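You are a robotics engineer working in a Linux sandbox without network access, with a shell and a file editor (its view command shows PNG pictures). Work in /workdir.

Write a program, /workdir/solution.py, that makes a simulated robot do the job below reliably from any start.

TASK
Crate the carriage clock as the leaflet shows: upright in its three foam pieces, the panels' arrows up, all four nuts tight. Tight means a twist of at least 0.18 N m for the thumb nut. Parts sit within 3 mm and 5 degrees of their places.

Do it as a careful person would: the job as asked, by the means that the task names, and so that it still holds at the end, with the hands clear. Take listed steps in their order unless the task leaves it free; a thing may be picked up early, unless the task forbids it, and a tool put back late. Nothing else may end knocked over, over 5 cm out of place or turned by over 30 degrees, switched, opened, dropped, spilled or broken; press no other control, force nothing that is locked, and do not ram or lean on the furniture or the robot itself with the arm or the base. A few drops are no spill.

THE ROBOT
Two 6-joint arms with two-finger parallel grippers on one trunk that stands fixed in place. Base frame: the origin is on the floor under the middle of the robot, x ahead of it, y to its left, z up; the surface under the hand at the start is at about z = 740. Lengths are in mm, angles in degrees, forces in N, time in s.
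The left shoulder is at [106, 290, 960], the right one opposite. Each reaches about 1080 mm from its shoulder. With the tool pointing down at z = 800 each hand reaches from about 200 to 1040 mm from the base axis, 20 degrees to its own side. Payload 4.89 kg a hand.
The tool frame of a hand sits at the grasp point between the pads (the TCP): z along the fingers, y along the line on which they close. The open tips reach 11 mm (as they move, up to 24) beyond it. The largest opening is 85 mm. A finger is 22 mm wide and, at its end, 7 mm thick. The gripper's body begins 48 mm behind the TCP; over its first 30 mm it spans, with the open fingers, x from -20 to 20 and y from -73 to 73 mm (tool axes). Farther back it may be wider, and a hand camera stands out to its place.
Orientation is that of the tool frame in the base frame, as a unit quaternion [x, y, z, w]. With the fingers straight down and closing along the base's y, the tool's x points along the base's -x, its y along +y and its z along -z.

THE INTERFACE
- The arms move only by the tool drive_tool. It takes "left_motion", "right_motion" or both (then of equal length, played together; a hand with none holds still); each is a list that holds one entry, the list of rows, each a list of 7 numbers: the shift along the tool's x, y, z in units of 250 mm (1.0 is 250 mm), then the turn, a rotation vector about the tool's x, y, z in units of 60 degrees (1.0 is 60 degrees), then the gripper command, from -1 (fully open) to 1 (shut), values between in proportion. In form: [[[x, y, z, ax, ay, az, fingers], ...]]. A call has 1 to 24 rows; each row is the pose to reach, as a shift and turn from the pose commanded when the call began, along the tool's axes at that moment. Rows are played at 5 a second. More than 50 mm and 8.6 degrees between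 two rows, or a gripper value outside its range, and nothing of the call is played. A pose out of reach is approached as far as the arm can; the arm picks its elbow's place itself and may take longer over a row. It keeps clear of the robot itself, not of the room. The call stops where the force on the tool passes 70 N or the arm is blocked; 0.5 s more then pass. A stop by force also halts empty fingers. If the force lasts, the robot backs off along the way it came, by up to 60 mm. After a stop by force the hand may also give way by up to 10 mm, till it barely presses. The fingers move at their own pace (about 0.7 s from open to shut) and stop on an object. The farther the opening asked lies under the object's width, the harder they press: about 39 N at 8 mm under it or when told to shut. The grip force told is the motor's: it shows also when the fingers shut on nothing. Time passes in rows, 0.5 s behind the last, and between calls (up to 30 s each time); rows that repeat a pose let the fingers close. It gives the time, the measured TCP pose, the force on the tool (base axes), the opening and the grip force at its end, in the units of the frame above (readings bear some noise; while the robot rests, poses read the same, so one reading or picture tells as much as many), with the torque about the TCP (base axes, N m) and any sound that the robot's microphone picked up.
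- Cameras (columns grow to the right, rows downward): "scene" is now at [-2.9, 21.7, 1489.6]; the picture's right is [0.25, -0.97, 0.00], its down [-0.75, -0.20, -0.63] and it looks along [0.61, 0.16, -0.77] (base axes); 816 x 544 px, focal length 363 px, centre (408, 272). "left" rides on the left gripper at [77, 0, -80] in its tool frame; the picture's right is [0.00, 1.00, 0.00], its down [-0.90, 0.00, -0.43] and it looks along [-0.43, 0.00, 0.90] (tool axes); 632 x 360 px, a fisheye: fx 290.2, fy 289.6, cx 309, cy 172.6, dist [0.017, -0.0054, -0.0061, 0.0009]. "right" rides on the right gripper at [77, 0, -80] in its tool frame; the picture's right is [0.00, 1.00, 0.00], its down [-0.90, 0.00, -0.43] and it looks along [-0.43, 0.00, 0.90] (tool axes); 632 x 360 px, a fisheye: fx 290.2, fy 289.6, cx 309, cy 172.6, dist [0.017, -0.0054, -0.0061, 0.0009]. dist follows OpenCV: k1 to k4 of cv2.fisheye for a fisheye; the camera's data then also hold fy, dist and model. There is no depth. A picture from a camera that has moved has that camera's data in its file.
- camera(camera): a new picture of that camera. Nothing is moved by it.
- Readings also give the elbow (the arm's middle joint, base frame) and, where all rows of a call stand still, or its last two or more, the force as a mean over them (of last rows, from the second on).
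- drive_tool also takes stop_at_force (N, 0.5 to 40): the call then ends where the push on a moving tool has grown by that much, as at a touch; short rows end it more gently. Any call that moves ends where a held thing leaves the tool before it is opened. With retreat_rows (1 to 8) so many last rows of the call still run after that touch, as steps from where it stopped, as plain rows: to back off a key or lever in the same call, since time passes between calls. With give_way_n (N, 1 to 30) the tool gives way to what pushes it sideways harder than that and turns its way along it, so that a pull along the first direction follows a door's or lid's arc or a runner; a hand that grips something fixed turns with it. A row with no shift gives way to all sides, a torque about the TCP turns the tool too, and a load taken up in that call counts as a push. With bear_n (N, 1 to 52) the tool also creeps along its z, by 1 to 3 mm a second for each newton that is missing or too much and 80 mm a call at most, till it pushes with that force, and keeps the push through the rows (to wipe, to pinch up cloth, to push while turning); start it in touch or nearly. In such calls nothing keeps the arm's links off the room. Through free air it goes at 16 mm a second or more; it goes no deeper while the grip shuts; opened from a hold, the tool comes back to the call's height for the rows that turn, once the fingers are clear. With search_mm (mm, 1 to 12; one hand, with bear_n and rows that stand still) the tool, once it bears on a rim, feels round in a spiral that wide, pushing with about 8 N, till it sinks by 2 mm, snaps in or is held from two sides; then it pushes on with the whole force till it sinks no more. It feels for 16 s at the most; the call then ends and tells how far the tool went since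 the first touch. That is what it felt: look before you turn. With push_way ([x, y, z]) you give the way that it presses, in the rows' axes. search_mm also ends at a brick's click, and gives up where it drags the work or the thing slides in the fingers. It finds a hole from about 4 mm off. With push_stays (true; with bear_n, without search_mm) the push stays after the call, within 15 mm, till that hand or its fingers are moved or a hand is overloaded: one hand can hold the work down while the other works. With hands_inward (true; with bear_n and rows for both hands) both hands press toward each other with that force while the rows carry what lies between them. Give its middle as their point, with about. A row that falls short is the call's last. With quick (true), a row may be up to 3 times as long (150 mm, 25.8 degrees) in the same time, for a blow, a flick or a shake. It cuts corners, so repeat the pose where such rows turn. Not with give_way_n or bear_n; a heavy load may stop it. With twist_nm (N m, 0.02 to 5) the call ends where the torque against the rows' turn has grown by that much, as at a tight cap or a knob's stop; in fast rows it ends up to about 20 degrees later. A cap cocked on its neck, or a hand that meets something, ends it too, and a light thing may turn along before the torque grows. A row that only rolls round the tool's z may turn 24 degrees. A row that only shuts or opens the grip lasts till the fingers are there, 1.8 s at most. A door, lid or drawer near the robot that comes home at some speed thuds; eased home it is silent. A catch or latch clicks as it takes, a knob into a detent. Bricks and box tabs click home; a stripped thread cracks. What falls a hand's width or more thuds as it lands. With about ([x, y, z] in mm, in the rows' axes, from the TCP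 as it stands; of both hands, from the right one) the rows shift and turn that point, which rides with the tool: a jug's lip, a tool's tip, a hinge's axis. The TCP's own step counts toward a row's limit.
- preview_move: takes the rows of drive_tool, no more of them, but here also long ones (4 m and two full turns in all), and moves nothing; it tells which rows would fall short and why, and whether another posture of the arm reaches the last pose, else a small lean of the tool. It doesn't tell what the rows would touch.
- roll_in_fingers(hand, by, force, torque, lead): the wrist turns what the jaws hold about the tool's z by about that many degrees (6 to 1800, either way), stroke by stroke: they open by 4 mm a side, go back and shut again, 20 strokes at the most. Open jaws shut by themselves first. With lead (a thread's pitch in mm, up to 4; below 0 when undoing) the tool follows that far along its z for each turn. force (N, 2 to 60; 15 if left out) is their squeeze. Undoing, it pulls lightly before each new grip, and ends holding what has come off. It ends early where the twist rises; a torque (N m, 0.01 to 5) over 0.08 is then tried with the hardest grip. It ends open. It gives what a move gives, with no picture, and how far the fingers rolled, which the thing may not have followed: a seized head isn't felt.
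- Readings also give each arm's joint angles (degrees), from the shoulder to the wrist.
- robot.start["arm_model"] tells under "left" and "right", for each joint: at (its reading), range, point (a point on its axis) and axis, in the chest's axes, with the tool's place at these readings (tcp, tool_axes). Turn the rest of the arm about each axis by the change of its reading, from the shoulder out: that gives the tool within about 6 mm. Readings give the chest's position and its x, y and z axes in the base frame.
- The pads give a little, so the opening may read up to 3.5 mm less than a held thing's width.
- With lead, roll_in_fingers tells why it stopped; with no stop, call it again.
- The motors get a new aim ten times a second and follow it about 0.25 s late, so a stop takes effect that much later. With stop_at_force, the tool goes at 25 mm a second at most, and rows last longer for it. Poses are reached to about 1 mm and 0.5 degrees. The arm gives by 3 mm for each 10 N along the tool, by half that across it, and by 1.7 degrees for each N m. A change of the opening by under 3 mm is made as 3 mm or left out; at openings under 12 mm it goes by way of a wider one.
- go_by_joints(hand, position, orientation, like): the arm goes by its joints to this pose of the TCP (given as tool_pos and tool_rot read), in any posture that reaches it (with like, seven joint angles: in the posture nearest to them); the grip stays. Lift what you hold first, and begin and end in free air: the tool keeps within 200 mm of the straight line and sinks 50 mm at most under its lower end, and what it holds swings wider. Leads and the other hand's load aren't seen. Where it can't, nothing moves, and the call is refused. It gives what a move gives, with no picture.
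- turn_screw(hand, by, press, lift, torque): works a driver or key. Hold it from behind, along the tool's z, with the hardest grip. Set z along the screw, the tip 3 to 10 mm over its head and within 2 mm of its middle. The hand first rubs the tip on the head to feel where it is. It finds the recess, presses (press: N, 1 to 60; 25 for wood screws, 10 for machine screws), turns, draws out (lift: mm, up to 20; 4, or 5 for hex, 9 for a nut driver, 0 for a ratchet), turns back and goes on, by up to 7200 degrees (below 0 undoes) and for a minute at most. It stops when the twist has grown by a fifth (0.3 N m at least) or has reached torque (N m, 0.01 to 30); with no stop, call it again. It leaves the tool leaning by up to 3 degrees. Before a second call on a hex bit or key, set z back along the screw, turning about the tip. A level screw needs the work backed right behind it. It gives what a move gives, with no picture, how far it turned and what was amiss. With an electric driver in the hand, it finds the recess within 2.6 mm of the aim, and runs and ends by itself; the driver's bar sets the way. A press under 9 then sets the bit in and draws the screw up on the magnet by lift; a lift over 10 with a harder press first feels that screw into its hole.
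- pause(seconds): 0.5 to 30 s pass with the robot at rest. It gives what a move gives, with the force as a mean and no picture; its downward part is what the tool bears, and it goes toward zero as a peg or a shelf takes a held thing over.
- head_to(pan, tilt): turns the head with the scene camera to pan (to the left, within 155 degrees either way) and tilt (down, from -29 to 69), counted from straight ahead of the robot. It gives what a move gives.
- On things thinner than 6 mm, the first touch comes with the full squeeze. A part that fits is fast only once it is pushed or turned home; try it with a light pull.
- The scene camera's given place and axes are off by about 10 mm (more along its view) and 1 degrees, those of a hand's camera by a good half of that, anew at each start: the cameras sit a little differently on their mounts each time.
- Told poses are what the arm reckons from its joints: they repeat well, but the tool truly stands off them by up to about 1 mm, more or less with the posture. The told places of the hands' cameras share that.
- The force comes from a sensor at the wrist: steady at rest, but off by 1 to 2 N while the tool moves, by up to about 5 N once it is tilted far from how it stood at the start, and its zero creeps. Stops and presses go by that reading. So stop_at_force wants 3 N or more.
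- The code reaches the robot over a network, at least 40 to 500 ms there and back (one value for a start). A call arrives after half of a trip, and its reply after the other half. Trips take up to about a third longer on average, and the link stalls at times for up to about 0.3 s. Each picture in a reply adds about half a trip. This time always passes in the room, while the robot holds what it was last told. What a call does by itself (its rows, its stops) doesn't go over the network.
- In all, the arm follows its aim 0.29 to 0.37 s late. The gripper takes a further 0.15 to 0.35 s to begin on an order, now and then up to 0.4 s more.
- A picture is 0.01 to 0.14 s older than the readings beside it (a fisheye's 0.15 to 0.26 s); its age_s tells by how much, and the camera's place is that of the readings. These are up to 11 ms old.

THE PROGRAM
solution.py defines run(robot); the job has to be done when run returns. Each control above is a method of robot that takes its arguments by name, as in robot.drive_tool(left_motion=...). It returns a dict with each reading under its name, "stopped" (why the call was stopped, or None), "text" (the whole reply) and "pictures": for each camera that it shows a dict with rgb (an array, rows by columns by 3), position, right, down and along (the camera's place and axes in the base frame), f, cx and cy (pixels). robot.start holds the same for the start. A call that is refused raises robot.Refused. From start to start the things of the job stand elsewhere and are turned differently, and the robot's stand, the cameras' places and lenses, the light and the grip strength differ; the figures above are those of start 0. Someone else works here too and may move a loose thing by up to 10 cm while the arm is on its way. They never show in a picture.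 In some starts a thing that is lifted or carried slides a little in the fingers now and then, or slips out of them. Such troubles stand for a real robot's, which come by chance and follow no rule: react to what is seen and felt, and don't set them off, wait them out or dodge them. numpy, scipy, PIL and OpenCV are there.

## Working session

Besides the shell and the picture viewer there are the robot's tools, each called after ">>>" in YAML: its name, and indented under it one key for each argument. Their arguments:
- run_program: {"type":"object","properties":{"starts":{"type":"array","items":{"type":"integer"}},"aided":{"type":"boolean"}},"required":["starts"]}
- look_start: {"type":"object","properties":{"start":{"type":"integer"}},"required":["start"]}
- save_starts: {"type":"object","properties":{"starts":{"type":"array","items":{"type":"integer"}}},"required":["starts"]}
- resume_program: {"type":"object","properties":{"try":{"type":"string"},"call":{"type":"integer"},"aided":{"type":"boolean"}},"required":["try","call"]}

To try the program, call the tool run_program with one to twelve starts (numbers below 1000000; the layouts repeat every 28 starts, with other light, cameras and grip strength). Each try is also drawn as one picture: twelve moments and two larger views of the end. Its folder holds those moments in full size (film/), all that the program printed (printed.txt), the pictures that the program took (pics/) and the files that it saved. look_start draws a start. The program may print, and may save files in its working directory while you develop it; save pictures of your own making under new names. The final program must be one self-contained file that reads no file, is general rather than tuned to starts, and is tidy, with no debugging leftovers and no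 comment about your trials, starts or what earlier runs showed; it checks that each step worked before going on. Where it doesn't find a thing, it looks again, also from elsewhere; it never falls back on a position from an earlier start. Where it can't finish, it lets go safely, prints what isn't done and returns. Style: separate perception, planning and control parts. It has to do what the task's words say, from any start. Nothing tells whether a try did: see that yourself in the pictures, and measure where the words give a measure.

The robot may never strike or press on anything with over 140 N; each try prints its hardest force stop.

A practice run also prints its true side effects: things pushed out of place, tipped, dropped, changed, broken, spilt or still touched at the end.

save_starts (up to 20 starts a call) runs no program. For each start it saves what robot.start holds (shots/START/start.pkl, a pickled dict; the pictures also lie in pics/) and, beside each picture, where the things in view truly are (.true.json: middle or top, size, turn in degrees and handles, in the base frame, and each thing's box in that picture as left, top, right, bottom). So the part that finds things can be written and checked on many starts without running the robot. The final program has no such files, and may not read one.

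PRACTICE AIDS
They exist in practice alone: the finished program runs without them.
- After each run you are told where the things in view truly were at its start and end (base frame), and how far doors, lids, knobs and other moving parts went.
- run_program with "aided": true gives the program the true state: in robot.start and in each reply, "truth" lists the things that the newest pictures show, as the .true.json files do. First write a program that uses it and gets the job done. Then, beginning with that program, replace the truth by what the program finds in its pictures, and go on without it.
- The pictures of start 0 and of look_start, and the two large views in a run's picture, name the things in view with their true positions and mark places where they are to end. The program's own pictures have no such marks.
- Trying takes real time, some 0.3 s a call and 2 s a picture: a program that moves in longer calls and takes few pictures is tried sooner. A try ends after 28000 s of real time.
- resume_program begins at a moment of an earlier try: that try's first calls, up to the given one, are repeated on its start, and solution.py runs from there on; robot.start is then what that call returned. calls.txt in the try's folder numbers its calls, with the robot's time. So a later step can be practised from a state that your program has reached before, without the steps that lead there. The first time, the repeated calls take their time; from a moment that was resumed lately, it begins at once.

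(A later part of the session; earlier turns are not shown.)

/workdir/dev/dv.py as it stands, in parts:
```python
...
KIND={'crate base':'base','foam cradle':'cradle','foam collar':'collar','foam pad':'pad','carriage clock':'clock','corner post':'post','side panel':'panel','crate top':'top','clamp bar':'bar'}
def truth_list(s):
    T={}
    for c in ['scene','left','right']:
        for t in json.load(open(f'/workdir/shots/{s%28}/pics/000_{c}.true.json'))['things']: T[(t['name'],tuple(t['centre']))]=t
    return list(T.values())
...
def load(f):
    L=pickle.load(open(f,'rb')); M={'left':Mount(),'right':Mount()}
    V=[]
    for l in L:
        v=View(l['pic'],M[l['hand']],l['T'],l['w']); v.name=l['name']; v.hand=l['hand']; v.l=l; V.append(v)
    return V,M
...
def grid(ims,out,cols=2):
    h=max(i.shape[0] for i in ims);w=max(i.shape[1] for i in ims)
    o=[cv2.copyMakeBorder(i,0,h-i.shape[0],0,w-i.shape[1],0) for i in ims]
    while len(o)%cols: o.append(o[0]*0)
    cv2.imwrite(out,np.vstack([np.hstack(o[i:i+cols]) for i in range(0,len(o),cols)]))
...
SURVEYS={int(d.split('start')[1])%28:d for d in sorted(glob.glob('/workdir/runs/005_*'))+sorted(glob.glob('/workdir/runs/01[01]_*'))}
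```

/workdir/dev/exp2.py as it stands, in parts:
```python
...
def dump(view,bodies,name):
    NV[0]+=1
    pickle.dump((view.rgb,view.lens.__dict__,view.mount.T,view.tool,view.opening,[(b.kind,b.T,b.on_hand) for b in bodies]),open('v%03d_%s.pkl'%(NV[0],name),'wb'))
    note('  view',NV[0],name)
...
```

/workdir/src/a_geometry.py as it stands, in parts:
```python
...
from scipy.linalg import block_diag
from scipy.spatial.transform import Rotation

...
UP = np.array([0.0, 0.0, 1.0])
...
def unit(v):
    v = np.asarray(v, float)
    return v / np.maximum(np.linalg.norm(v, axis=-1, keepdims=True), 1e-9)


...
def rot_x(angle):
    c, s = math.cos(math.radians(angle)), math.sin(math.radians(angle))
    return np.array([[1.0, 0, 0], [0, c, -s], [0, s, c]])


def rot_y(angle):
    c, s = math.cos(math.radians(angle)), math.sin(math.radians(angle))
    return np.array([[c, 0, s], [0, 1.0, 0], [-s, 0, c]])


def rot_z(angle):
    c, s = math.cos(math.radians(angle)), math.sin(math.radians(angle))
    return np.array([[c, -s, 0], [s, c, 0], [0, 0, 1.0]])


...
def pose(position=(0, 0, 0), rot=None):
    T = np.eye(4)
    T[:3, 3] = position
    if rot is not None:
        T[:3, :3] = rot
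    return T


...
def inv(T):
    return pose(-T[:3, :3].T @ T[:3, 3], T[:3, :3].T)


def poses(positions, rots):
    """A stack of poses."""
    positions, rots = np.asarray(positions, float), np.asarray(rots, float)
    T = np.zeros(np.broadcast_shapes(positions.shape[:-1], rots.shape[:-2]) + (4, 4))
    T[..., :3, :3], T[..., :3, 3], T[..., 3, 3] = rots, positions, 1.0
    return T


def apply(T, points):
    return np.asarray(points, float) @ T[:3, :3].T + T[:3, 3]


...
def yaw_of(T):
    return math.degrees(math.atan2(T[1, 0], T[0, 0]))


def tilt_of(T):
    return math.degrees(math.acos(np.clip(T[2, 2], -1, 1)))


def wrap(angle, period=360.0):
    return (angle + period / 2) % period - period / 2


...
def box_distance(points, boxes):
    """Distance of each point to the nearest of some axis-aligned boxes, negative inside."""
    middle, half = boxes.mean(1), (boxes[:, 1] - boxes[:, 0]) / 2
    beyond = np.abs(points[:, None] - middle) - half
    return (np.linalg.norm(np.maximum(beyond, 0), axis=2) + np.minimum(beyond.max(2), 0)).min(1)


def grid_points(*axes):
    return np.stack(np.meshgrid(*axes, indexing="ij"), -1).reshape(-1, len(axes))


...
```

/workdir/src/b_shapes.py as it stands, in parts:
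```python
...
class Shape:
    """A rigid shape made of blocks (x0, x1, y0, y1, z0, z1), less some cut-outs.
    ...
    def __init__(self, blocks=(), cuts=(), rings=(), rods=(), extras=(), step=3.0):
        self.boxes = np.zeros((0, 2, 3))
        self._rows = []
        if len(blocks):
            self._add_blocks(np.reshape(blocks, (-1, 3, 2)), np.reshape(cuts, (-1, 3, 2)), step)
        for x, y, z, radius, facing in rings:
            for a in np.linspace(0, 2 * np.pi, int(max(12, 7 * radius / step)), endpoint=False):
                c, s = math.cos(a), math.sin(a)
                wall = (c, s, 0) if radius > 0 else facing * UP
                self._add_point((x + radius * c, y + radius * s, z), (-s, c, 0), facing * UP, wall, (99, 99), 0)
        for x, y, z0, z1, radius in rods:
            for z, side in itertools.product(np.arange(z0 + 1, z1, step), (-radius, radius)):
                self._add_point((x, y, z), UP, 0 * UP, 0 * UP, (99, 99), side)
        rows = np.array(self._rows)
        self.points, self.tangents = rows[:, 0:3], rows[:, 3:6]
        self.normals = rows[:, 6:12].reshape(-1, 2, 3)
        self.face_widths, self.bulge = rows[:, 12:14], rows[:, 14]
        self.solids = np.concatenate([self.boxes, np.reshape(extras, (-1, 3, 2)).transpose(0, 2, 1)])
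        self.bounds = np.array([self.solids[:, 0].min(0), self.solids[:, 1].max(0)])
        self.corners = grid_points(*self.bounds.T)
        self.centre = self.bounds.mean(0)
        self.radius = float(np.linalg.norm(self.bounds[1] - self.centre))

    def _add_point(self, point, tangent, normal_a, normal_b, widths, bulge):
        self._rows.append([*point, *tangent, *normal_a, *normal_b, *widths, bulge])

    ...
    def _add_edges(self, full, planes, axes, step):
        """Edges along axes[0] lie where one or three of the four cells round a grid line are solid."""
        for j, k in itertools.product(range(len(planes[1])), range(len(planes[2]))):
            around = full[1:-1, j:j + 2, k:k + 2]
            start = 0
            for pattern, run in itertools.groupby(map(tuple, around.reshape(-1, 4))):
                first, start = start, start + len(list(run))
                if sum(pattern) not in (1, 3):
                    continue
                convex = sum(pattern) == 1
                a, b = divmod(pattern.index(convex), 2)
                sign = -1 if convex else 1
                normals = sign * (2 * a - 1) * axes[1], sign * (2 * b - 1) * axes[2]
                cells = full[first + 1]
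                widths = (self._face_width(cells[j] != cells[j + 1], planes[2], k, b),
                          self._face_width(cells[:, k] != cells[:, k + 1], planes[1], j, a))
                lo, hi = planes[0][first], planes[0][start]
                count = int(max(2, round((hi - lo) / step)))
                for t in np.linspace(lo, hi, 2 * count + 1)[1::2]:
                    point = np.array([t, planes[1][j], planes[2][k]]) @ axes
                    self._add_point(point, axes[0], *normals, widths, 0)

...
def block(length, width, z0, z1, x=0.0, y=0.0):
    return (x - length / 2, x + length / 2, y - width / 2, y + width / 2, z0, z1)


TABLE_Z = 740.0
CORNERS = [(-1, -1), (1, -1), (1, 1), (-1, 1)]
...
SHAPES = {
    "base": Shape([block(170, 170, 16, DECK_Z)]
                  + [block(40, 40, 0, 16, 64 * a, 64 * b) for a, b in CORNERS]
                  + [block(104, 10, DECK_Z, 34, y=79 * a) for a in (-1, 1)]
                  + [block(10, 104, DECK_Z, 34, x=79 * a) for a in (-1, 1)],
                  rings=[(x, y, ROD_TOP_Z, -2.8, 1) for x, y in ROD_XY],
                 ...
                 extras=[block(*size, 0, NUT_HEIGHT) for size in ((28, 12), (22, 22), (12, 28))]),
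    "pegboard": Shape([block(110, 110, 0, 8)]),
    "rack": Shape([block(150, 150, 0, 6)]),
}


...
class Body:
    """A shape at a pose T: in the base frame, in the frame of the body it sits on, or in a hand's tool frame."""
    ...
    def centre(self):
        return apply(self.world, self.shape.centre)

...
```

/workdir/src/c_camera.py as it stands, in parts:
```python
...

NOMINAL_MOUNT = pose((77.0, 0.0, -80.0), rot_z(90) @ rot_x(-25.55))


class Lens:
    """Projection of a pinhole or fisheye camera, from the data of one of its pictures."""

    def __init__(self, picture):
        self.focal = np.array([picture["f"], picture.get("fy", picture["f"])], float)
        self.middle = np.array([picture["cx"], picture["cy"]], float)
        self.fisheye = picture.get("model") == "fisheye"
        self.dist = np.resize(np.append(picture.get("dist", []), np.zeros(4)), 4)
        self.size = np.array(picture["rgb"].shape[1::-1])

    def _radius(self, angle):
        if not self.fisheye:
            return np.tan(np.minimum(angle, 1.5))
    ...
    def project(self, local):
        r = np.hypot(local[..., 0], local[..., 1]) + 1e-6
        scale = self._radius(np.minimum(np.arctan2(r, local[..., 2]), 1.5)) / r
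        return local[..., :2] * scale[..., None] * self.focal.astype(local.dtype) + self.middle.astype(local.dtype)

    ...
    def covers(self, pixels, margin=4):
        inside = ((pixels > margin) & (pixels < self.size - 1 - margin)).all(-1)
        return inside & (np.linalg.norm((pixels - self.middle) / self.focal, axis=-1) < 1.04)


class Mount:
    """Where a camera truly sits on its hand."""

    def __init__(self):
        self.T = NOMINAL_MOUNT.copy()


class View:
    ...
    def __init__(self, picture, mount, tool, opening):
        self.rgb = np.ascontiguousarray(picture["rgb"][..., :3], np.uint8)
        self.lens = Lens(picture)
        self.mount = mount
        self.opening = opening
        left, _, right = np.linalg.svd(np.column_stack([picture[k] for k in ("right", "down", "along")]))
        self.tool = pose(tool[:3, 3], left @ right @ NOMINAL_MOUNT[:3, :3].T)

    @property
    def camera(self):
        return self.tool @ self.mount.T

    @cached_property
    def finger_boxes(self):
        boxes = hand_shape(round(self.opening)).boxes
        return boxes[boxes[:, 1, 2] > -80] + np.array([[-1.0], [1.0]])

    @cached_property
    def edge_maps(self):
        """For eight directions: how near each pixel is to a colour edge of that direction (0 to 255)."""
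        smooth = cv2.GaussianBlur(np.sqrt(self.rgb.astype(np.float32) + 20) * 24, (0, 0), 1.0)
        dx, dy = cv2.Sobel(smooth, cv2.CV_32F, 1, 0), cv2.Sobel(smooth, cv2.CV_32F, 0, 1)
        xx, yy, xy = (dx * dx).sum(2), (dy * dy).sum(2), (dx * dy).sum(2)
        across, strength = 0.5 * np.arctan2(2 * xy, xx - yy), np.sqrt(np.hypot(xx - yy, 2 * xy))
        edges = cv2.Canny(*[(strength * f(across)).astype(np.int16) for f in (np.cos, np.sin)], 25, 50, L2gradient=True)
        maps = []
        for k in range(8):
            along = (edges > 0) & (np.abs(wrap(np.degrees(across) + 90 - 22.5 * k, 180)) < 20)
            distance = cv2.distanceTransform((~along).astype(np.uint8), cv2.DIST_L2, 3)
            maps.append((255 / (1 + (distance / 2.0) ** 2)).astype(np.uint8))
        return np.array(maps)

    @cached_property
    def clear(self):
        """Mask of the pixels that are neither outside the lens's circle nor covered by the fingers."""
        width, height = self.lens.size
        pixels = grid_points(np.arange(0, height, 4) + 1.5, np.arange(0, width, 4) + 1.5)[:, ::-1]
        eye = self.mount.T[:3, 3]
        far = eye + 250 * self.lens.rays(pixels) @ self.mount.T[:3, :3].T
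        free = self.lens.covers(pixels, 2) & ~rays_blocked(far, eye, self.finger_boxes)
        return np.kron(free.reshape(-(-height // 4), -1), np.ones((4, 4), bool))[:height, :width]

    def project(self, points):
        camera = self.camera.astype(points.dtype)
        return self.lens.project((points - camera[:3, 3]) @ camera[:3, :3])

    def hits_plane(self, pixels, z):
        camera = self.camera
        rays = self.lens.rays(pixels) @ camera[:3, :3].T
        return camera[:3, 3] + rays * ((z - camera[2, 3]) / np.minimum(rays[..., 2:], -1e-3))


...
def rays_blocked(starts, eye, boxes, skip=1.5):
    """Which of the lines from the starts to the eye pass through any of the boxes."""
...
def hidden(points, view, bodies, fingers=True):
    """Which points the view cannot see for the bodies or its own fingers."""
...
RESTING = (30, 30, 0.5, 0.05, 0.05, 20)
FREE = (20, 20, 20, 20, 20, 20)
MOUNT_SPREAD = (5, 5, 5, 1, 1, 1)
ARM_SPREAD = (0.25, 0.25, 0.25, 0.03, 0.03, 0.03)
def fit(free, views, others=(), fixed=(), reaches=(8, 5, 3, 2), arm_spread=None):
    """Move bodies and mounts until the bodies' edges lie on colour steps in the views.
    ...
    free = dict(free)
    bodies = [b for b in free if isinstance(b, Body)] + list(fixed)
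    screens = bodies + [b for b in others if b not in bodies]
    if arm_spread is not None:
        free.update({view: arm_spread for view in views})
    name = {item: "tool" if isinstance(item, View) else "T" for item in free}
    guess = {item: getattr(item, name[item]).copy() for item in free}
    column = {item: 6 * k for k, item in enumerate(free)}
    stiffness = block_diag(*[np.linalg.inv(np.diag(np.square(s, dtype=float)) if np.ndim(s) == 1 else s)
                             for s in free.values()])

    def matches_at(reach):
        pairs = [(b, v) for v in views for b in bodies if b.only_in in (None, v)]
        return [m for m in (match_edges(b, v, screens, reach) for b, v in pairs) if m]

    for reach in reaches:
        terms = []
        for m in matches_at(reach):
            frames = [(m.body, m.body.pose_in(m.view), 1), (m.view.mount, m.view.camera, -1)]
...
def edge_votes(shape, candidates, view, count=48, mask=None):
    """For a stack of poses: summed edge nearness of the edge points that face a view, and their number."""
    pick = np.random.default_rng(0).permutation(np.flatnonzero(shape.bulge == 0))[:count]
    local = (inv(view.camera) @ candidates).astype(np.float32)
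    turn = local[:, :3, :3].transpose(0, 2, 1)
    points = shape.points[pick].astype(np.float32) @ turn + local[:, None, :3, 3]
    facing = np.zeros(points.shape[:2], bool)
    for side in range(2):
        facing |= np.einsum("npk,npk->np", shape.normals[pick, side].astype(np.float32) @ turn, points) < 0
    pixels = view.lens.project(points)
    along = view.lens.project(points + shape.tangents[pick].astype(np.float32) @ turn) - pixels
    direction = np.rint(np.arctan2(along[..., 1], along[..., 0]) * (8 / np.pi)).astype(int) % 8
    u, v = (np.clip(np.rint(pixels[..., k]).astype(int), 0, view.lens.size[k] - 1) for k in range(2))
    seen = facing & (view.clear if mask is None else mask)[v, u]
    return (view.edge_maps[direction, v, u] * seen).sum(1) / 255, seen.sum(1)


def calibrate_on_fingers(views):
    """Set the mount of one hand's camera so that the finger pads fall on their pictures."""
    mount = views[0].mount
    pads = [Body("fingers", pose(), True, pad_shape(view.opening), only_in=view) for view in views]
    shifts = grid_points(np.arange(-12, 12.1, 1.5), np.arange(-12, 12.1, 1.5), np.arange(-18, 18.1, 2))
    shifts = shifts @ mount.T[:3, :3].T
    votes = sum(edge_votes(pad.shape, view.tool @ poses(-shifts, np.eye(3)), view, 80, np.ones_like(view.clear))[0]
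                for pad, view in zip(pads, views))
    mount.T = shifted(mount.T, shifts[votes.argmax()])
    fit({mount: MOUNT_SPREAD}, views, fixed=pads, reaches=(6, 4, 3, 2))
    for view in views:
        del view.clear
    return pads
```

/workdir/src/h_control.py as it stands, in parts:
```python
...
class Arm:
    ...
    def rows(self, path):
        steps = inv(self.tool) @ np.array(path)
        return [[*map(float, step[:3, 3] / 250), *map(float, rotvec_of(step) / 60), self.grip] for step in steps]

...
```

```bash
cd /workdir && python3 - <<'E'
p='src/c_camera.py'; s=open(p).read()
s=s.replace('''NOMINAL_MOUNT = pose((77.0, 0.0, -80.0), rot_z(90) @ rot_x(-25.55))
''','''NOMINAL_MOUNT = pose((77.0, 0.0, -80.0), rot_z(90) @ rot_x(-25.55))

# Ranges of log red/green and log blue/green, both counted from the bench mat's, and of log brightness.
COLOURS = {
    "mat": ((-0.06, 0.06), (-0.06, 0.06), (4.2, 6.0)),
    "plywood": ((0.05, 0.55), (-0.65, -0.13), (3.0, 6.0)),
    "pine": ((0.20, 0.75), (-0.95, -0.33), (2.9, 6.0)),
    "mahogany": ((0.22, 0.65), (-0.52, -0.06), (3.4, 5.3)),
    "brass": ((-0.02, 0.60), (-1.70, -0.45), (3.0, 6.0)),
    "pink": ((0.16, 0.55), (0.00, 0.26), (4.3, 6.0)),
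    "white": ((-0.01, 0.22), (-0.10, 0.12), (4.3, 6.0)),
    "black": ((-0.10, 0.20), (-0.08, 0.20), (2.4, 4.5)),
    "red": ((0.70, 3.00), (-0.40, 0.35), (2.8, 6.0)),
}
''')
s=s.replace('''    """Where a camera truly sits on its hand."""

    def __init__(self):
        self.T = NOMINAL_MOUNT.copy()
''','''    """Where a camera truly sits on its hand, and the tint in which it shows the bench mat."""

    def __init__(self):
        self.T = NOMINAL_MOUNT.copy()
        self.tint = np.zeros(3)
''')
s=s.replace('''        self.opening = opening
        left,''','''        self.opening = opening
        self._masks = {}
        left,''')
s=s.replace('''    @cached_property
    def edge_maps(self):''','''    @cached_property
    def tints(self):
        logs = np.log(cv2.GaussianBlur(self.rgb, (3, 3), 0).astype(np.float32) + 12)
        return np.dstack([logs[..., 0] - logs[..., 1], logs[..., 2] - logs[..., 1], logs.mean(2)])

    def mask(self, colour):
        if colour not in self._masks:
            low, high = np.transpose(COLOURS[colour]) + self.mount.tint
            self._masks[colour] = cv2.inRange(self.tints, low, high) > 0
        return self._masks[colour]

    @cached_property
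    def edge_maps(self):''')
s=s.replace('''    def hits_plane(self, pixels, z):''','''    def cells(self, pixels):
        """Row and column indices of pixel positions; those beyond the picture fall on its rim."""
        return tuple(np.clip(np.rint(pixels[..., k]).astype(int), 0, self.lens.size[k] - 1) for k in (1, 0))

    def edge_nearness(self, pixels, along):
        direction = np.rint(np.arctan2(along[..., 1], along[..., 0]) * (8 / np.pi)).astype(int) % 8
        return self.edge_maps[(direction, *self.cells(pixels))] / np.float32(255)

    def hits_plane(self, pixels, z):''')
s=s.replace('''    along = view.lens.project(points + shape.tangents[pick].astype(np.float32) @ turn) - pixels
    direction = np.rint(np.arctan2(along[..., 1], along[..., 0]) * (8 / np.pi)).astype(int) % 8
    u, v = (np.clip(np.rint(pixels[..., k]).astype(int), 0, view.lens.size[k] - 1) for k in range(2))
    seen = facing & (view.clear if mask is None else mask)[v, u]
    return (view.edge_maps[direction, v, u] * seen).sum(1) / 255, seen.sum(1)
''','''    along = view.lens.project(points + shape.tangents[pick].astype(np.float32) @ turn) - pixels
    seen = facing & (view.clear if mask is None else mask)[view.cells(pixels)]
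    return (view.edge_nearness(pixels, along) * seen).sum(1), seen.sum(1)


def colour_share(points, views, colour):
    """For each set of points in a stack: how often the views show them in a colour, of the times they can."""
    hits, seen = 0, 1e-3
    for view in views:
        cells = view.cells(view.project(points.astype(np.float32)))
        hits = hits + (view.mask(colour)[cells] & view.clear[cells]).sum(-1)
        seen = seen + view.clear[cells].sum(-1)
    return hits / seen


def calibrate_tint(views):
    """The commonest light tint under the cameras is the bench mat's."""
    tints = []
    for view in views:
        spots = grid_points(np.arange(480, 680, 8.0), view.camera[1, 3] + np.arange(-250, 250, 8.0), [TABLE_Z])
        cells = view.cells(view.project(spots))
        tints.append(view.tints[cells][view.clear[cells]])
    tints = np.vstack(tints)
    levels = np.arange(-0.3, 0.2, 0.01)
    counts = ndimage.gaussian_filter(np.histogram2d(*tints[tints[:, 2] > 4.4, :2].T, levels)[0], 2)
    views[0].mount.tint[:2] = levels[list(np.unravel_index(counts.argmax(), counts.shape))] + 0.005
''')
s=s.replace('''        free = self.lens.covers(pixels, 2) & ~rays_blocked(far, eye, self.finger_boxes)
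        return np.kron(free.reshape(-(-height // 4), -1), np.ones((4, 4), bool))[:height, :width]
''','''        free = self.lens.covers(pixels, 2) & ~rays_blocked(far, eye, self.finger_boxes)
        return np.kron(free.reshape(-(-height // 4), -1), np.ones((4, 4), bool))[:height, :width]
''')
open(p,'w').write(s)
E
cat > src/d_finding.py <<'E'
from c_camera import *


# ======================================================================
# Perception: finding the parts
# ======================================================================

def picture_lines(view):
    """The straight edges in a picture, as pairs of rays in the camera's frame."""
    focal, middle = view.lens.focal[0], np.array([440.0, 250.0])
    flat = grid_points(np.arange(2 * middle[1]), np.arange(2 * middle[0]))[:, ::-1] - middle
    source = view.lens.project(np.column_stack([flat, np.full(len(flat), focal)]).astype(np.float32))
    straight = cv2.remap(view.rgb, source.reshape(int(2 * middle[1]), -1, 2), None, cv2.INTER_LINEAR)
    detector = cv2.createLineSegmentDetector()
    found = [detector.detect((np.sqrt(straight[..., k] + 12.0) * 15.5).astype(np.uint8))[0] for k in (0, 2)]
    ends = np.concatenate([f.reshape(-1, 2, 2) for f in found if f is not None] + [np.zeros((0, 2, 2))]) - middle
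    rays = unit(np.concatenate([ends, np.full((len(ends), 2, 1), focal)], 2))
    long = np.linalg.norm(rays[:, 0] - rays[:, 1], axis=1) * focal > 12
    return rays[long & view.clear[view.cells(view.lens.project(rays.mean(1)))]]


def points_along(lines, count):
    shares = np.linspace(0, 1, 2 * count + 1)[1::2, None]
    return lines[:, :1] * (1 - shares) + lines[:, 1:] * shares


def line_votes(lines, views):
    """How many of the views show an edge along each line in space."""
    points = points_along(lines.astype(np.float32), 6)
    votes = np.zeros(len(lines))
    for view in views:
        pixels = view.project(points)
        nearness = view.edge_nearness(pixels, np.gradient(pixels, axis=1)) * view.clear[view.cells(pixels)]
        votes += np.clip(2.5 * nearness.mean(1) - 1, 0, 1)
    return votes


def space_lines(views):
    """Straight edges over the bench, as pairs of points: each is cut by two views and confirmed by more."""
    eyes = np.array([view.camera[:3, 3] for view in views])
    rays = [picture_lines(view) @ view.camera[:3, :3].T for view in views]
    normals = [unit(np.cross(r[:, 0], r[:, 1])) for r in rays]
    found = []
    for a, eye in enumerate(eyes):
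        near = np.argsort(np.linalg.norm(eyes - eye, axis=1))[1:10]
        lines, owners = [np.zeros((0, 2, 3))], [np.zeros(0, int)]
        for b in near[:5]:
            slopes = np.einsum("aek,bk->abe", rays[a], normals[b])
            ranges = (normals[b] @ (eyes[b] - eye))[:, None] / np.where(np.abs(slopes) > 0.06, slopes, np.inf)
            heights = eye[2] + ranges * rays[a][:, None, :, 2]
            i, j = np.nonzero(((ranges > 100) & (ranges < 800) & (heights > TABLE_Z - 6)).all(2))
            cut = eye + ranges[i, j, :, None] * rays[a][i]
            way = rays[b][j, 1] - rays[b][j, 0]
            shares = np.einsum("nek,nk->ne", unit(cut - eyes[b]) - rays[b][j, :1], way) / (way * way).sum(1)[:, None]
            overlap = np.ptp(np.clip(shares, 0, 1), axis=1) > 0.4 * np.maximum(np.ptp(shares, axis=1), 1)
            lines.append(cut[overlap])
            owners.append(i[overlap])
        lines, owners = np.concatenate(lines), np.concatenate(owners)
        votes = line_votes(lines, [views[b] for b in near])
        order = np.argsort(-votes)
        best = order[np.unique(owners[order], return_index=True)[1]]
        found += [(votes[k], lines[k]) for k in best if votes[k] > min(2.4, 0.7 * len(near))]
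    lines = np.array([line for _, line in sorted(found, key=lambda f: -f[0])]).reshape(-1, 2, 3)
    apart = [np.linalg.norm(lines[:, None] - other, axis=3).max(2) for other in (lines, lines[:, ::-1])]
    return lines[~np.triu(np.minimum(*apart) < 2.5, 1).any(0)]
E
cat > /tmp/s5.py <<'E'
from dv import *
from d_finding import *
def prep(s):
    V,M=load(SURVEYS[s]+'/log.pkl'); S=[v for v in V if v.name[0]=='s']
    for h in M:
        vs=[v for v in S if v.hand==h]; M[h].pads=calibrate_on_fingers(vs); calibrate_tint(vs)
    return S,M,V
if __name__=='__main__':
  ims=[]
  for s in map(int,sys.argv[1:]):
    t=time.time(); S,M,V=prep(s); t1=time.time(); L=space_lines(S); print(s,len(L),t1-t,time.time()-t1)
    im=np.zeros((850,1500,3),np.uint8)
    for l in L:
        c=cv2.applyColorMap(np.uint8([[np.clip((l[:,2].mean()-740)*1.2+25,0,255)]]),cv2.COLORMAP_TURBO)[0,0].tolist()
        p=[(int((800-q[1])*1.05),int((1100-q[0])*1.05)) for q in l]; cv2.line(im,p[0],p[1],c,1,cv2.LINE_AA)
    ims.append(im)
  grid(ims,'/tmp/a.png',1)
E
dev/py /tmp/s5.py 0 16
```

```text
bash:  3472 Killed                     dev/py /tmp/s5.py 0 16
```

View /tmp/a.png

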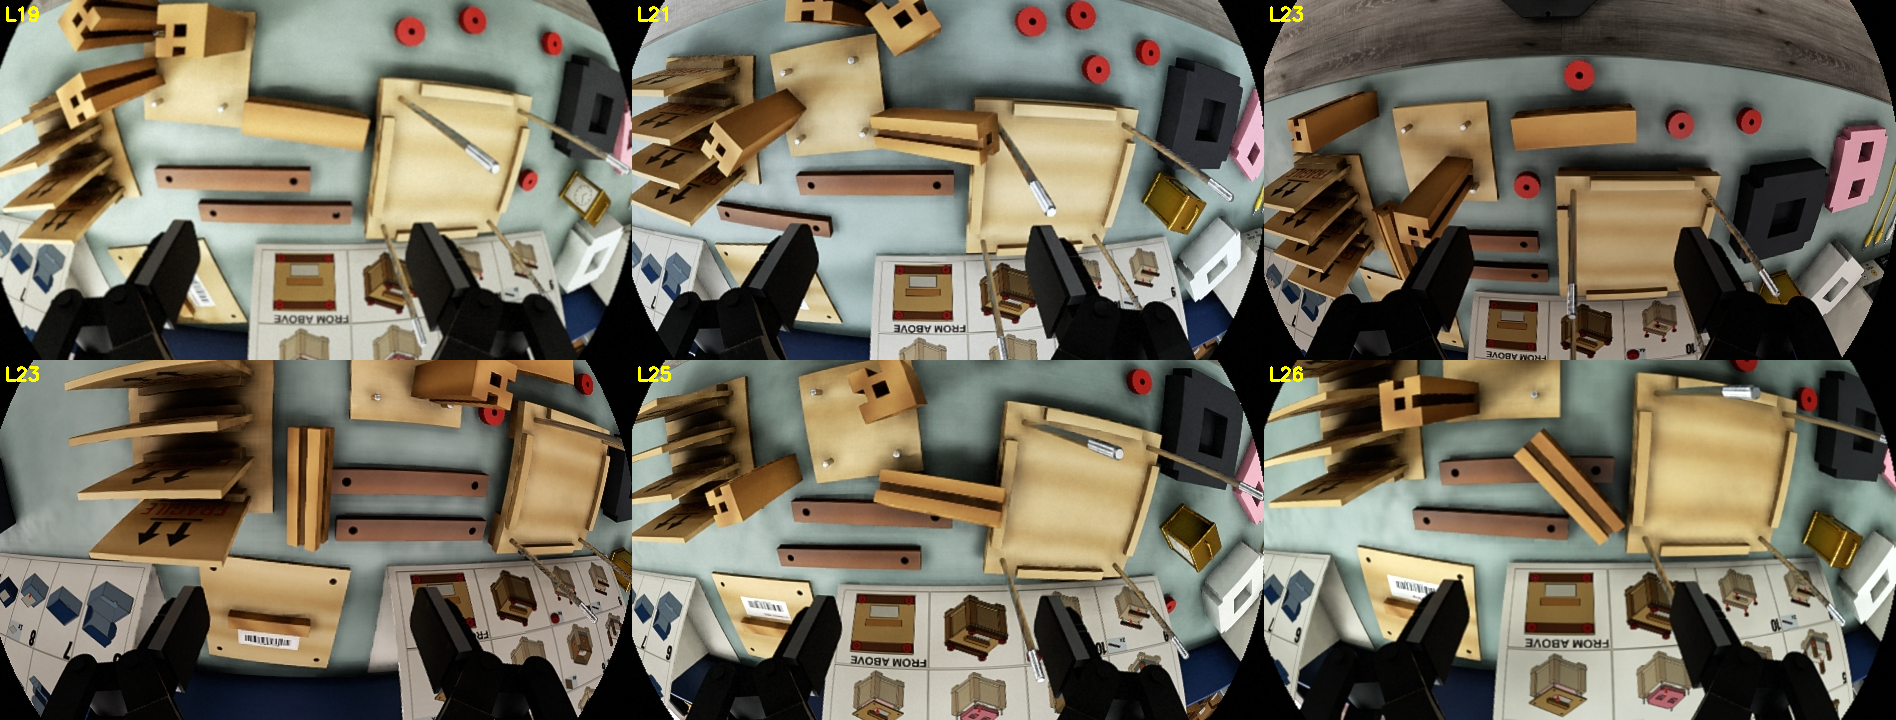

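```bash
cd /workdir && python3 - <<'E'
p='src/d_finding.py'; s=open(p).read()
s=s[:s.index("    apart = [np.linalg")]+'''    return lines[distinct(np.hstack([lines.mean(1), np.abs(lines[:, 1] - lines[:, 0]) / 2]), 3.0)]


def distinct(points, radius):
    """Indices of the points that have no earlier one within a radius."""
    pairs = cKDTree(points).query_pairs(radius, output_type="ndarray")
    return np.setdiff1d(np.arange(len(points)), pairs[:, 1])
'''
open(p,'w').write(s)
p='src/a_geometry.py'; s=open(p).read()
s=s.replace("from scipy.spatial.transform","from scipy.spatial import cKDTree\nfrom scipy.spatial.transform")
open(p,'w').write(s)
E
dev/py /tmp/s5.py 0 16
```

```text
0 3482 3.2856297492980957 5.888404130935669
16 3765 2.7881813049316406 5.34933614730835
```

View /tmp/a.png

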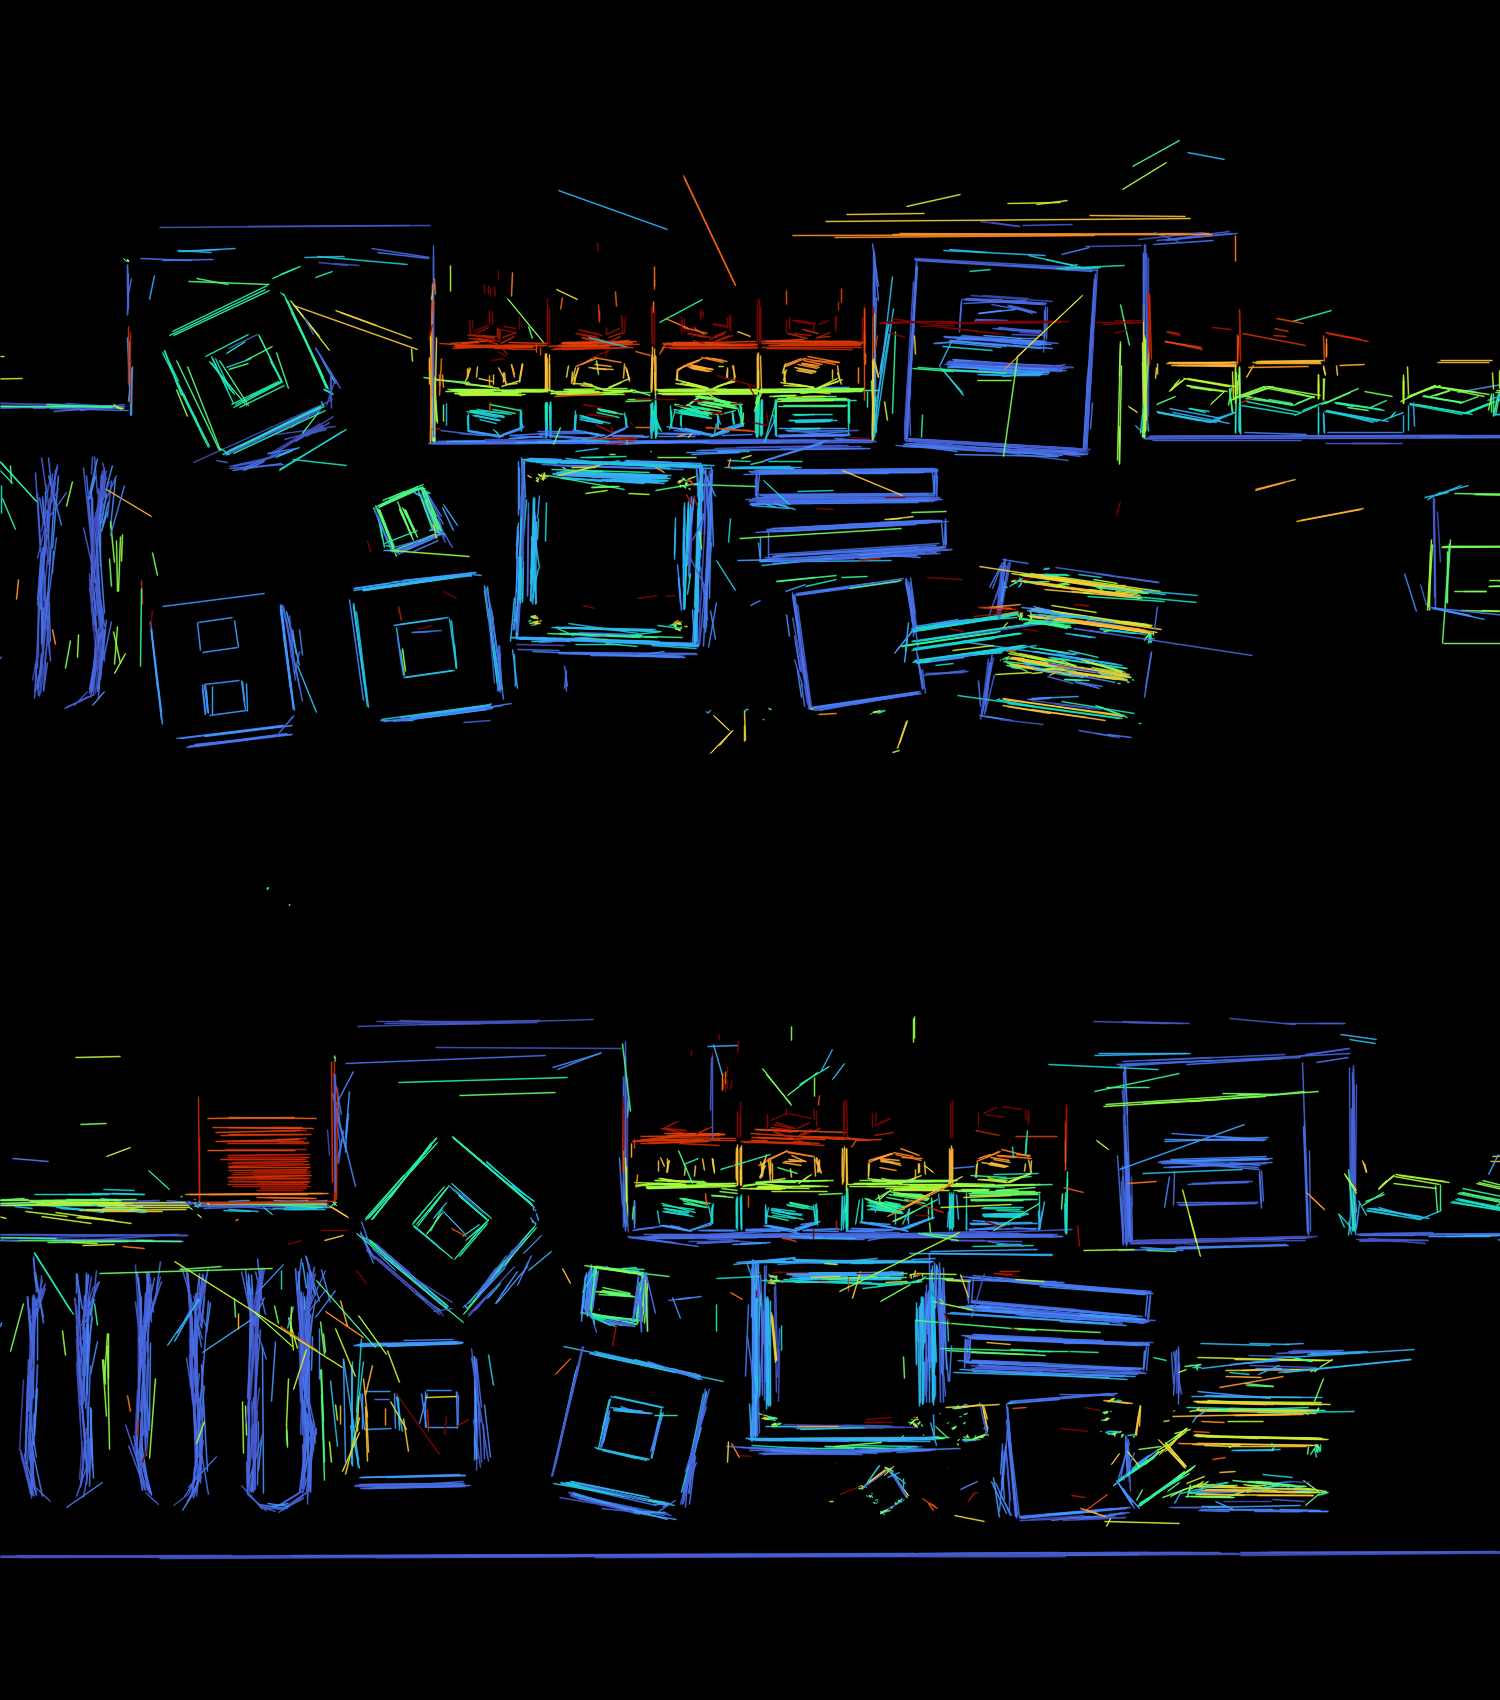

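```bash
cd /workdir && python3 - <<'E'
p='src/b_shapes.py'; s=open(p).read()
s=s.replace('''        self._rows = []
''','''        self.ridges = []          # straight convex edges: both ends and the normal of one face
        self._rows = []
''')
s=s.replace('''        self.face_widths, self.bulge = rows[:, 12:14], rows[:, 14]
''','''        self.face_widths, self.bulge = rows[:, 12:14], rows[:, 14]
        self.samples = np.random.default_rng(0).permutation(np.flatnonzero(self.bulge == 0))
''')
s=s.replace('''        self.radius = float(np.linalg.norm(self.bounds[1] - self.centre))
''','''        self.radius = float(np.linalg.norm(self.bounds[1] - self.centre))
        inner = (self.points - 2.5 * self.normals.sum(1))[self.samples]
        self.inner = inner[box_distance(inner, self.solids) < 0]
''')
s=s.replace('''                count = int(max(2, round((hi - lo) / step)))
''','''                if convex:
                    self.ridges.append([np.array([t, planes[1][j], planes[2][k]]) @ axes for t in (lo, hi)] + [normals[0]])
                count = int(max(2, round((hi - lo) / step)))
''')
s=s.replace('''    "pegboard": Shape([block(110, 110, 0, 8)]),
    "rack": Shape([block(150, 150, 0, 6)]),
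}
''','''    "pegboard": Shape([block(110, 110, 0, 8)], extras=[block(6, 6, 8, 26, 34 * a, 34 * b) for a, b in CORNERS]),
    "rack": Shape([block(150, 150, 0, 6)]),
}
''')
open(p,'w').write(s)
p='src/c_camera.py'; s=open(p).read()
s=s.replace("    pick = np.random.default_rng(0).permutation(np.flatnonzero(shape.bulge == 0))[:count]\n","    pick = shape.samples[:count]\n")
open(p,'w').write(s)
E
cat >> src/d_finding.py <<'E'


@dataclass
class Look:
    """How a kind of thing looks, how many there are, and on what heights over the bench it is kept."""
    count: int
    colour: str
    rests: tuple = (0.0,)
    spread: tuple = RESTING
    mark: tuple = None       # a box that is white on one side only: the dial, the label


LOOKS = {
    "base": Look(1, "plywood"),
    "cradle": Look(1, "black"),
    "collar": Look(1, "white"),
    "pad": Look(1, "pink"),
    "clock": Look(1, "brass", mark=block(24, 0, 26, 50, y=-22.5)),
    "top": Look(1, "plywood", mark=block(76, 30, 6, 6, y=-32)),
    "bar": Look(2, "mahogany"),
    "pegboard": Look(1, "plywood"),
    "panel": Look(4, "plywood", (6.0,), (8, 8, 0.7, 4, 0.5, 5)),
    "post": Look(4, "pine", (0.0, 8.0)),
    "rack": Look(1, "plywood"),
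    "nut": Look(4, "red"),
}


def frames_along(ways, hints):
    """Rotations with their x along the ways and their y nearest to the hints."""
    x = unit(ways)
    y = unit(hints - x * (x * hints).sum(-1, keepdims=True))
    return np.stack([x, y, np.cross(x, y)], -1)


def place_all(stack, points):
    return points @ stack[:, :3, :3].transpose(0, 2, 1) + stack[:, None, :3, 3]


def guesses_on_lines(shape, lines, roll_step):
    """Poses that lay an edge of a shape along a line, from one of its ends."""
    ridges = np.array(shape.ridges)
    ridges = np.concatenate([ridges, ridges[:, [1, 0, 2]]])
    lines = np.concatenate([lines, lines[:, ::-1]])
    sizes, lengths = (np.linalg.norm(a[:, 1] - a[:, 0], axis=1) for a in (ridges, lines))
    i, j = np.nonzero((sizes > 22) & (lengths[:, None] > 0.45 * sizes) & (lengths[:, None] < sizes + 8))
    ours = frames_along(ridges[:, 1] - ridges[:, 0], ridges[:, 2]).transpose(0, 2, 1)
    theirs = frames_along(lines[:, 1] - lines[:, 0], np.array([0.01, 0.0, 1.0]))
    for roll in range(0, 360, roll_step):
        rots = (theirs @ rot_x(roll))[i] @ ours[j]
        yield poses(lines[i, 0] - np.einsum("nab,nb->na", rots, ridges[j, 0]), rots)


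def guesses_for_nuts(views, highest):
    """Poses of a nut, flat and tipped, wherever the views agree on red."""
    eyes = np.array([view.camera[:3, 3] for view in views])
    spots = [np.zeros((0, 3))]
    for view in views:
        pixels = np.argwhere(cv2.erode((view.mask("red") & view.clear).astype(np.uint8), np.ones((5, 5))))[::5, ::-1]
        spots += [view.hits_plane(pixels, z) for z in np.arange(TABLE_Z + 7, highest + 15, 7)]
    spots = np.unique(np.rint(np.concatenate(spots) / 3.5), axis=0) * 3.5
    spots = spots[np.linalg.norm(spots[:, None, :2] - eyes[:, :2], axis=2).min(1) < 300]
    spots = spots[colour_share(spots[:, None] + grid_points((-5, 5), (-5, 5), (0,)), views, "red") > 0.6]
    for tip, heading in [(0, 0)] + list(itertools.product((22, 45, 68, 90), range(0, 360, 30))):
        rot = rot_z(heading) @ rot_y(tip)
        yield poses(spots - rot @ SHAPES["nut"].centre, rot)


def heights_of(shape, stack):
    """How far the lowest corner lies over the bench in each pose."""
    return (stack[:, 2, :3] @ grid_points(*shape.solids.transpose(2, 0, 1).reshape(3, -1)[:, :0]).T).min(1)
E
python3 - <<'E'
p='/workdir/src/d_finding.py'; s=open(p).read()
s=s[:s.index("def heights_of")]+'''def heights_of(shape, stack):
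    """How far a shape's lowest corner lies over the bench in each pose."""
    return (stack[:, 2, :3] @ shape.hull.T).min(1) + stack[:, 2, 3] - TABLE_Z


def is_upright(T):
    return T[..., 2, 2] > math.cos(math.radians(8))


def set_down(kind, stack):
    """Poses that are nearly those of a thing as it is kept, made so exactly; and which these are."""
    shape, rests = SHAPES[kind], np.array(LOOKS[kind].rests)
    misfit = stack[:, 2, 3, None] + shape.bounds[0, 2] - TABLE_Z - rests
    kept = is_upright(stack) & (np.abs(misfit).min(1) < 7)
    level = stack.copy()
    level[:, :3, :3] = frames_along(stack[:, :3, 0] * (1, 1, 0), np.cross(UP, stack[:, :3, 0]))
    level[:, :3, 3] += (stack[:, :3, :3] - level[:, :3, :3]) @ (shape.bounds[1] * UP)
    level[:, 2, 3] = TABLE_Z + rests[np.abs(misfit).argmin(1)] - shape.bounds[0, 2]
    return np.where(kept[:, None, None], level, stack), kept


def inside_share(points, bodies, margin):
    """For each set of points in a stack: the share that lies in the bodies, or within a margin of them."""
    flat = points.reshape(-1, 3)
    inside = np.zeros(len(flat), bool)
    for body in bodies:
        local = apply(inv(body.world), flat)
        near = ((local > body.shape.bounds[0] - margin) & (local < body.shape.bounds[1] + margin)).all(1)
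        inside[near] |= box_distance(local[near], body.shape.solids) < margin
    return inside.reshape(points.shape[:-1]).mean(-1)


def mean_edge_votes(shape, stack, views, count=48):
    votes, seen = np.zeros(len(stack)), np.full(len(stack), count / 2)
    for view in views:
        near = np.linalg.norm(stack[:, :2, 3] - view.camera[:2, 3], axis=1) < 340
        more = edge_votes(shape, stack[near], view, count)
        votes[near] += more[0]
        seen[near] += more[1]
    return votes / seen


def best_views(body, views, count):
    """The nearest of the views that show most of a body."""
    def worth(view):
        shown = view.clear[view.cells(view.project(apply(body.world, body.shape.inner[:20])))].mean()
        return shown / np.linalg.norm(body.centre - view.camera[:3, 3])
    return sorted(views, key=worth, reverse=True)[:count]


def seen_share(points, colour, views, others):
    """Like colour_share for one set of points, without those that other bodies hide."""
    hits, seen = 0, 3
    for view in views:
        cells = view.cells(view.project(points))
        shown = view.clear[cells] & ~hidden(points, view, others, fingers=False)
        hits, seen = hits + (view.mask(colour)[cells] & shown).sum(), seen + shown.sum()
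    return hits / seen


def merit(body, views, others):
    """How well edges and colour speak for a body that was just fitted."""
    points = apply(body.world, body.shape.inner[:60])
    others = [other for other in others if other is not body]
    return body.support * min(1.0, 1.3 * seen_share(points, LOOKS[body.kind].colour, views, others))


def turn_right_way(body, views, others):
    """Of the quarter turns about a body's own axis, take the one that its grooves or marks speak for."""
    mark = LOOKS[body.kind].mark
    if body.kind != "post" and not mark:
        return
    others = [other for other in others if other is not body]
    turns = [Body(body.kind, body.world @ pose(rot=rot_z(turn))) for turn in range(0, 360, 90)]
    worth = []
    for turned in turns:
        fit({}, views, others, [turned], reaches=())
        worth.append(turned.support)
        if mark:
            spots = apply(turned.T, grid_points(*[np.linspace(*ends, 4) for ends in np.reshape(mark, (3, 2))]))
            plain = seen_share(spots, LOOKS[body.kind].colour, views, others + [turned])
            worth[-1] += seen_share(spots, "paper", views, others + [turned]) - plain
    best = int(np.argmax(worth))
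    body.T, body.support = body.T @ pose(rot=rot_z(90 * best)), turns[best].support


class Finder:
    """Finds things in a set of views."""

    def __init__(self, views):
        self.views = views
        self.lines = space_lines(views)

    def guesses(self, kind, known, anyhow):
        """Likely poses, the best first: as things are kept, or lying anyhow and anywhere."""
        shape, colour = SHAPES[kind], LOOKS[kind].colour
        highest = 190 if anyhow else 20
        tumbles = anyhow or kind in ("post", "nut")
        if kind == "nut":
            stacks = guesses_for_nuts(self.views, TABLE_Z + highest)
        else:
            points = points_along(self.lines, 4)
            around = points[:, None] + grid_points((-4, 4), (-4, 4), (0,))[:, None]
            fresh = inside_share(points, known, 3.0) < 0.7
            fresh &= colour_share(around, self.views, colour).max(1) > 0.4
            stacks = guesses_on_lines(shape, self.lines[fresh], 15 if tumbles else 90)
        likely = []
        for stack in stacks:
            stack, kept = set_down(kind, stack)
            heights = heights_of(shape, stack)
            stack = stack[kept | tumbles & (heights > -5) & (heights < highest)]
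            likely.append(stack)
        stack = np.concatenate(likely)
        stack = stack[np.unique(np.rint(self.signature(shape, stack) / 3), axis=0, return_index=True)[1]]
        worth = mean_edge_votes(shape, stack, self.views, 16)
        stack = stack[np.argsort(-worth)[:6000]]
        points = place_all(stack, shape.inner[:16])
        worth = mean_edge_votes(shape, stack, self.views, 64) * colour_share(points, self.views, colour) ** 0.5
        stack = stack[np.argsort(-worth * (inside_share(points, known, -1.0) < 0.2))[:1500]]
        return stack[distinct(self.signature(shape, stack), 5.0)]

    @staticmethod
    def signature(shape, stack):
        """Numbers that are alike for poses that fill the same room."""
        arms = stack[:, :3, :3] * (shape.bounds[1] - shape.centre)
        spread = (arms @ arms.transpose(0, 2, 1))[:, [0, 1, 2, 0, 0, 1], [0, 1, 2, 1, 2, 2]] / shape.radius
        twist = (np.abs(arms[:, :2]).sum(2) if shape.ridges else np.zeros((len(stack), 0)))
        return np.hstack([place_all(stack, shape.centre[None])[:, 0], spread, twist])

    def settle(self, body, known):
        """Fit a guess to the views; tells its merit."""
        views = best_views(body, self.views, 6)
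        if not set_down(body.kind, body.T[None])[1][0]:
            fit({body: FREE}, views, known, reaches=(6, 4, 3))
        level, kept = set_down(body.kind, body.T[None])
        body.T = level[0]
        spread = LOOKS[body.kind].spread if kept[0] else FREE
        if kept[0]:
            fit({body: spread}, views, known, reaches=(6, 4, 3))
        turn_right_way(body, views, known)
        fit({body: spread}, views, known, reaches=(2,))
        return merit(body, views, known)

    def find(self, kind, count, known, anyhow=False):
        """Up to so many bodies of a kind that are not among the known ones."""
        tried = []

        def clashes(body, bodies):
            return inside_share(apply(body.T, body.shape.inner[:40])[None], bodies, 0.5)[0] > 0.25

        for T in self.guesses(kind, known, anyhow):
            sure = [body for worth, body in tried if worth > SURE]
            if len(sure) >= count and len(tried) > count + 1 or len(tried) > 8 + 4 * count:
                break
            body = Body(kind, T)
            if not clashes(body, sure):
                tried.append((self.settle(body, known + sure), body))
        found = []
        self.tried = tried  # dev
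        for worth, body in sorted(tried, key=lambda t: -t[0]):
            if worth > LIKELY and len(found) < count and not clashes(body, known + found):
                found.append(body)
                body.worth = worth  # dev
        return found
'''
s=s.replace('''def frames_along(''','''LIKELY, SURE = 0.3, 0.55      # merits of a find


def frames_along(''',1).replace('''}


LIKELY''','''}
LIKELY''')
open(p,'w').write(s)
p='/workdir/src/b_shapes.py'; s=open(p).read()
s=s.replace('''        self.corners = grid_points(*self.bounds.T)
''','''        self.corners = grid_points(*self.bounds.T)
        self.hull = np.concatenate([grid_points(*box.T) for box in self.solids])
''')
open(p,'w').write(s)
p='/workdir/src/c_camera.py'; s=open(p).read()
s=s.replace('''    "white": ((-0.01, 0.22), (-0.10, 0.12), (4.3, 6.0)),
''','''    "white": ((-0.01, 0.22), (-0.10, 0.12), (4.3, 6.0)),
    "paper": ((-0.05, 0.30), (-0.30, 0.12), (4.2, 6.0)),
''')
s=s.replace('''    stiffness = block_diag(*[np.linalg.inv(np.diag(np.square(s, dtype=float)) if np.ndim(s) == 1 else s)
                             for s in free.values()])
''','''    stiffness = block_diag(*[np.linalg.inv(np.diag(np.square(s, dtype=float)) if np.ndim(s) == 1 else s)
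                             for s in free.values()])
''')
open(p,'w').write(s)
E
cat > dev/tfind.py <<'E'
from dv import *
from d_finding import *
def prep(s):
    V,M=load(SURVEYS[s]+'/log.pkl'); S=[v for v in V if v.name[0]=='s']
    for h in M:
        vs=[v for v in S if v.hand==h]; M[h].pads=calibrate_on_fingers(vs); calibrate_tint(vs)
    return S,M,V
def compare(b,tl):
    ts=[t for t in tl if KIND[t['name']]==b.kind]
    if not ts: return ''
    c=apply(b.world,(0,0,b.shape.centre[2]))
    t=min(ts,key=lambda t:np.linalg.norm(c-t['centre'])); e=np.linalg.norm(c-t['centre'])
    per={'base':90,'cradle':90,'collar':90,'pad':180,'bar':180,'panel':180}.get(b.kind,360)
    tilt=tilt_of(b.world); dt=min(abs(tilt-t['tilt']),abs(180-tilt-t['tilt']) if b.kind=='post' else 999)
    dy=abs(wrap(yaw_of(b.world)-t['yaw'],per)) if t['tilt']<8 else 0
    return ' !!BAD(%.0fmm,y%.0f,t%.0f@%s)'%(e,dy,dt,np.int_(t['centre'])) if e>3.5 or dy>3 or dt>3 else ''
if __name__=='__main__':
  for s in map(int,sys.argv[1:]):
    t0=time.time(); S,M,V=prep(s); F=Finder(S); B=[]; tl=truth_list(s); out=[]
    for k,l in LOOKS.items():
        t=time.time(); f=F.find(k,l.count,B); B+=f
        rest=max([w for w,b in F.tried if b not in f and all(np.linalg.norm(b.centre-g.centre)>12 for g in f)]+[0])
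        out.append('%s[%s|%.2f]%s%s'%(k,' '.join('%.2f%s'%(b.worth,compare(b,tl)) for b in f),rest,'' if len(f)==l.count else ' !!MISSING','(%.0fs)'%(time.time()-t) if time.time()-t>3 else ''))
        if k=='bar':
            fit({**{m:MOUNT_SPREAD for m in M.values()},**{b:RESTING for b in B}},S,fixed=M['left'].pads+M['right'].pads,arm_spread=ARM_SPREAD,reaches=(4,3,2))
    print(s,'%.0fs'%(time.time()-t0),*out,flush=True)
    pickle.dump(([(b.kind,b.T) for b in B],{h:(M[h].T,M[h].tint) for h in M}),open('/tmp/found%d.pkl'%s,'wb'))
E
timeout 550 dev/py dev/tfind.py 0 16
```

```text
0 20s base[0.69|0.16] cradle[0.73|0.21] collar[0.72|0.18] pad[0.72|0.01] clock[0.68|0.18] top[0.68|0.19] bar[0.80 0.80|0.33] pegboard[0.79|0.61] panel[0.73 0.72 0.70 0.66|0.00] post[0.78 0.77 0.72 0.70|0.30] rack[|0.12] !!MISSING nut[0.75 0.74 0.72|0.27] !!MISSING
16 23s base[0.65|0.17] cradle[0.80|0.21] collar[0.75|0.19] pad[0.73|0.01] clock[0.64|0.20] top[0.47|0.34] bar[0.80 0.76|0.31] pegboard[0.63|0.37] panel[0.66 0.66 0.62 0.60|0.24] post[0.79 0.74 0.70 0.70|0.36] rack[0.62|0.15] nut[0.73 0.72 0.71 0.35|0.00]
```

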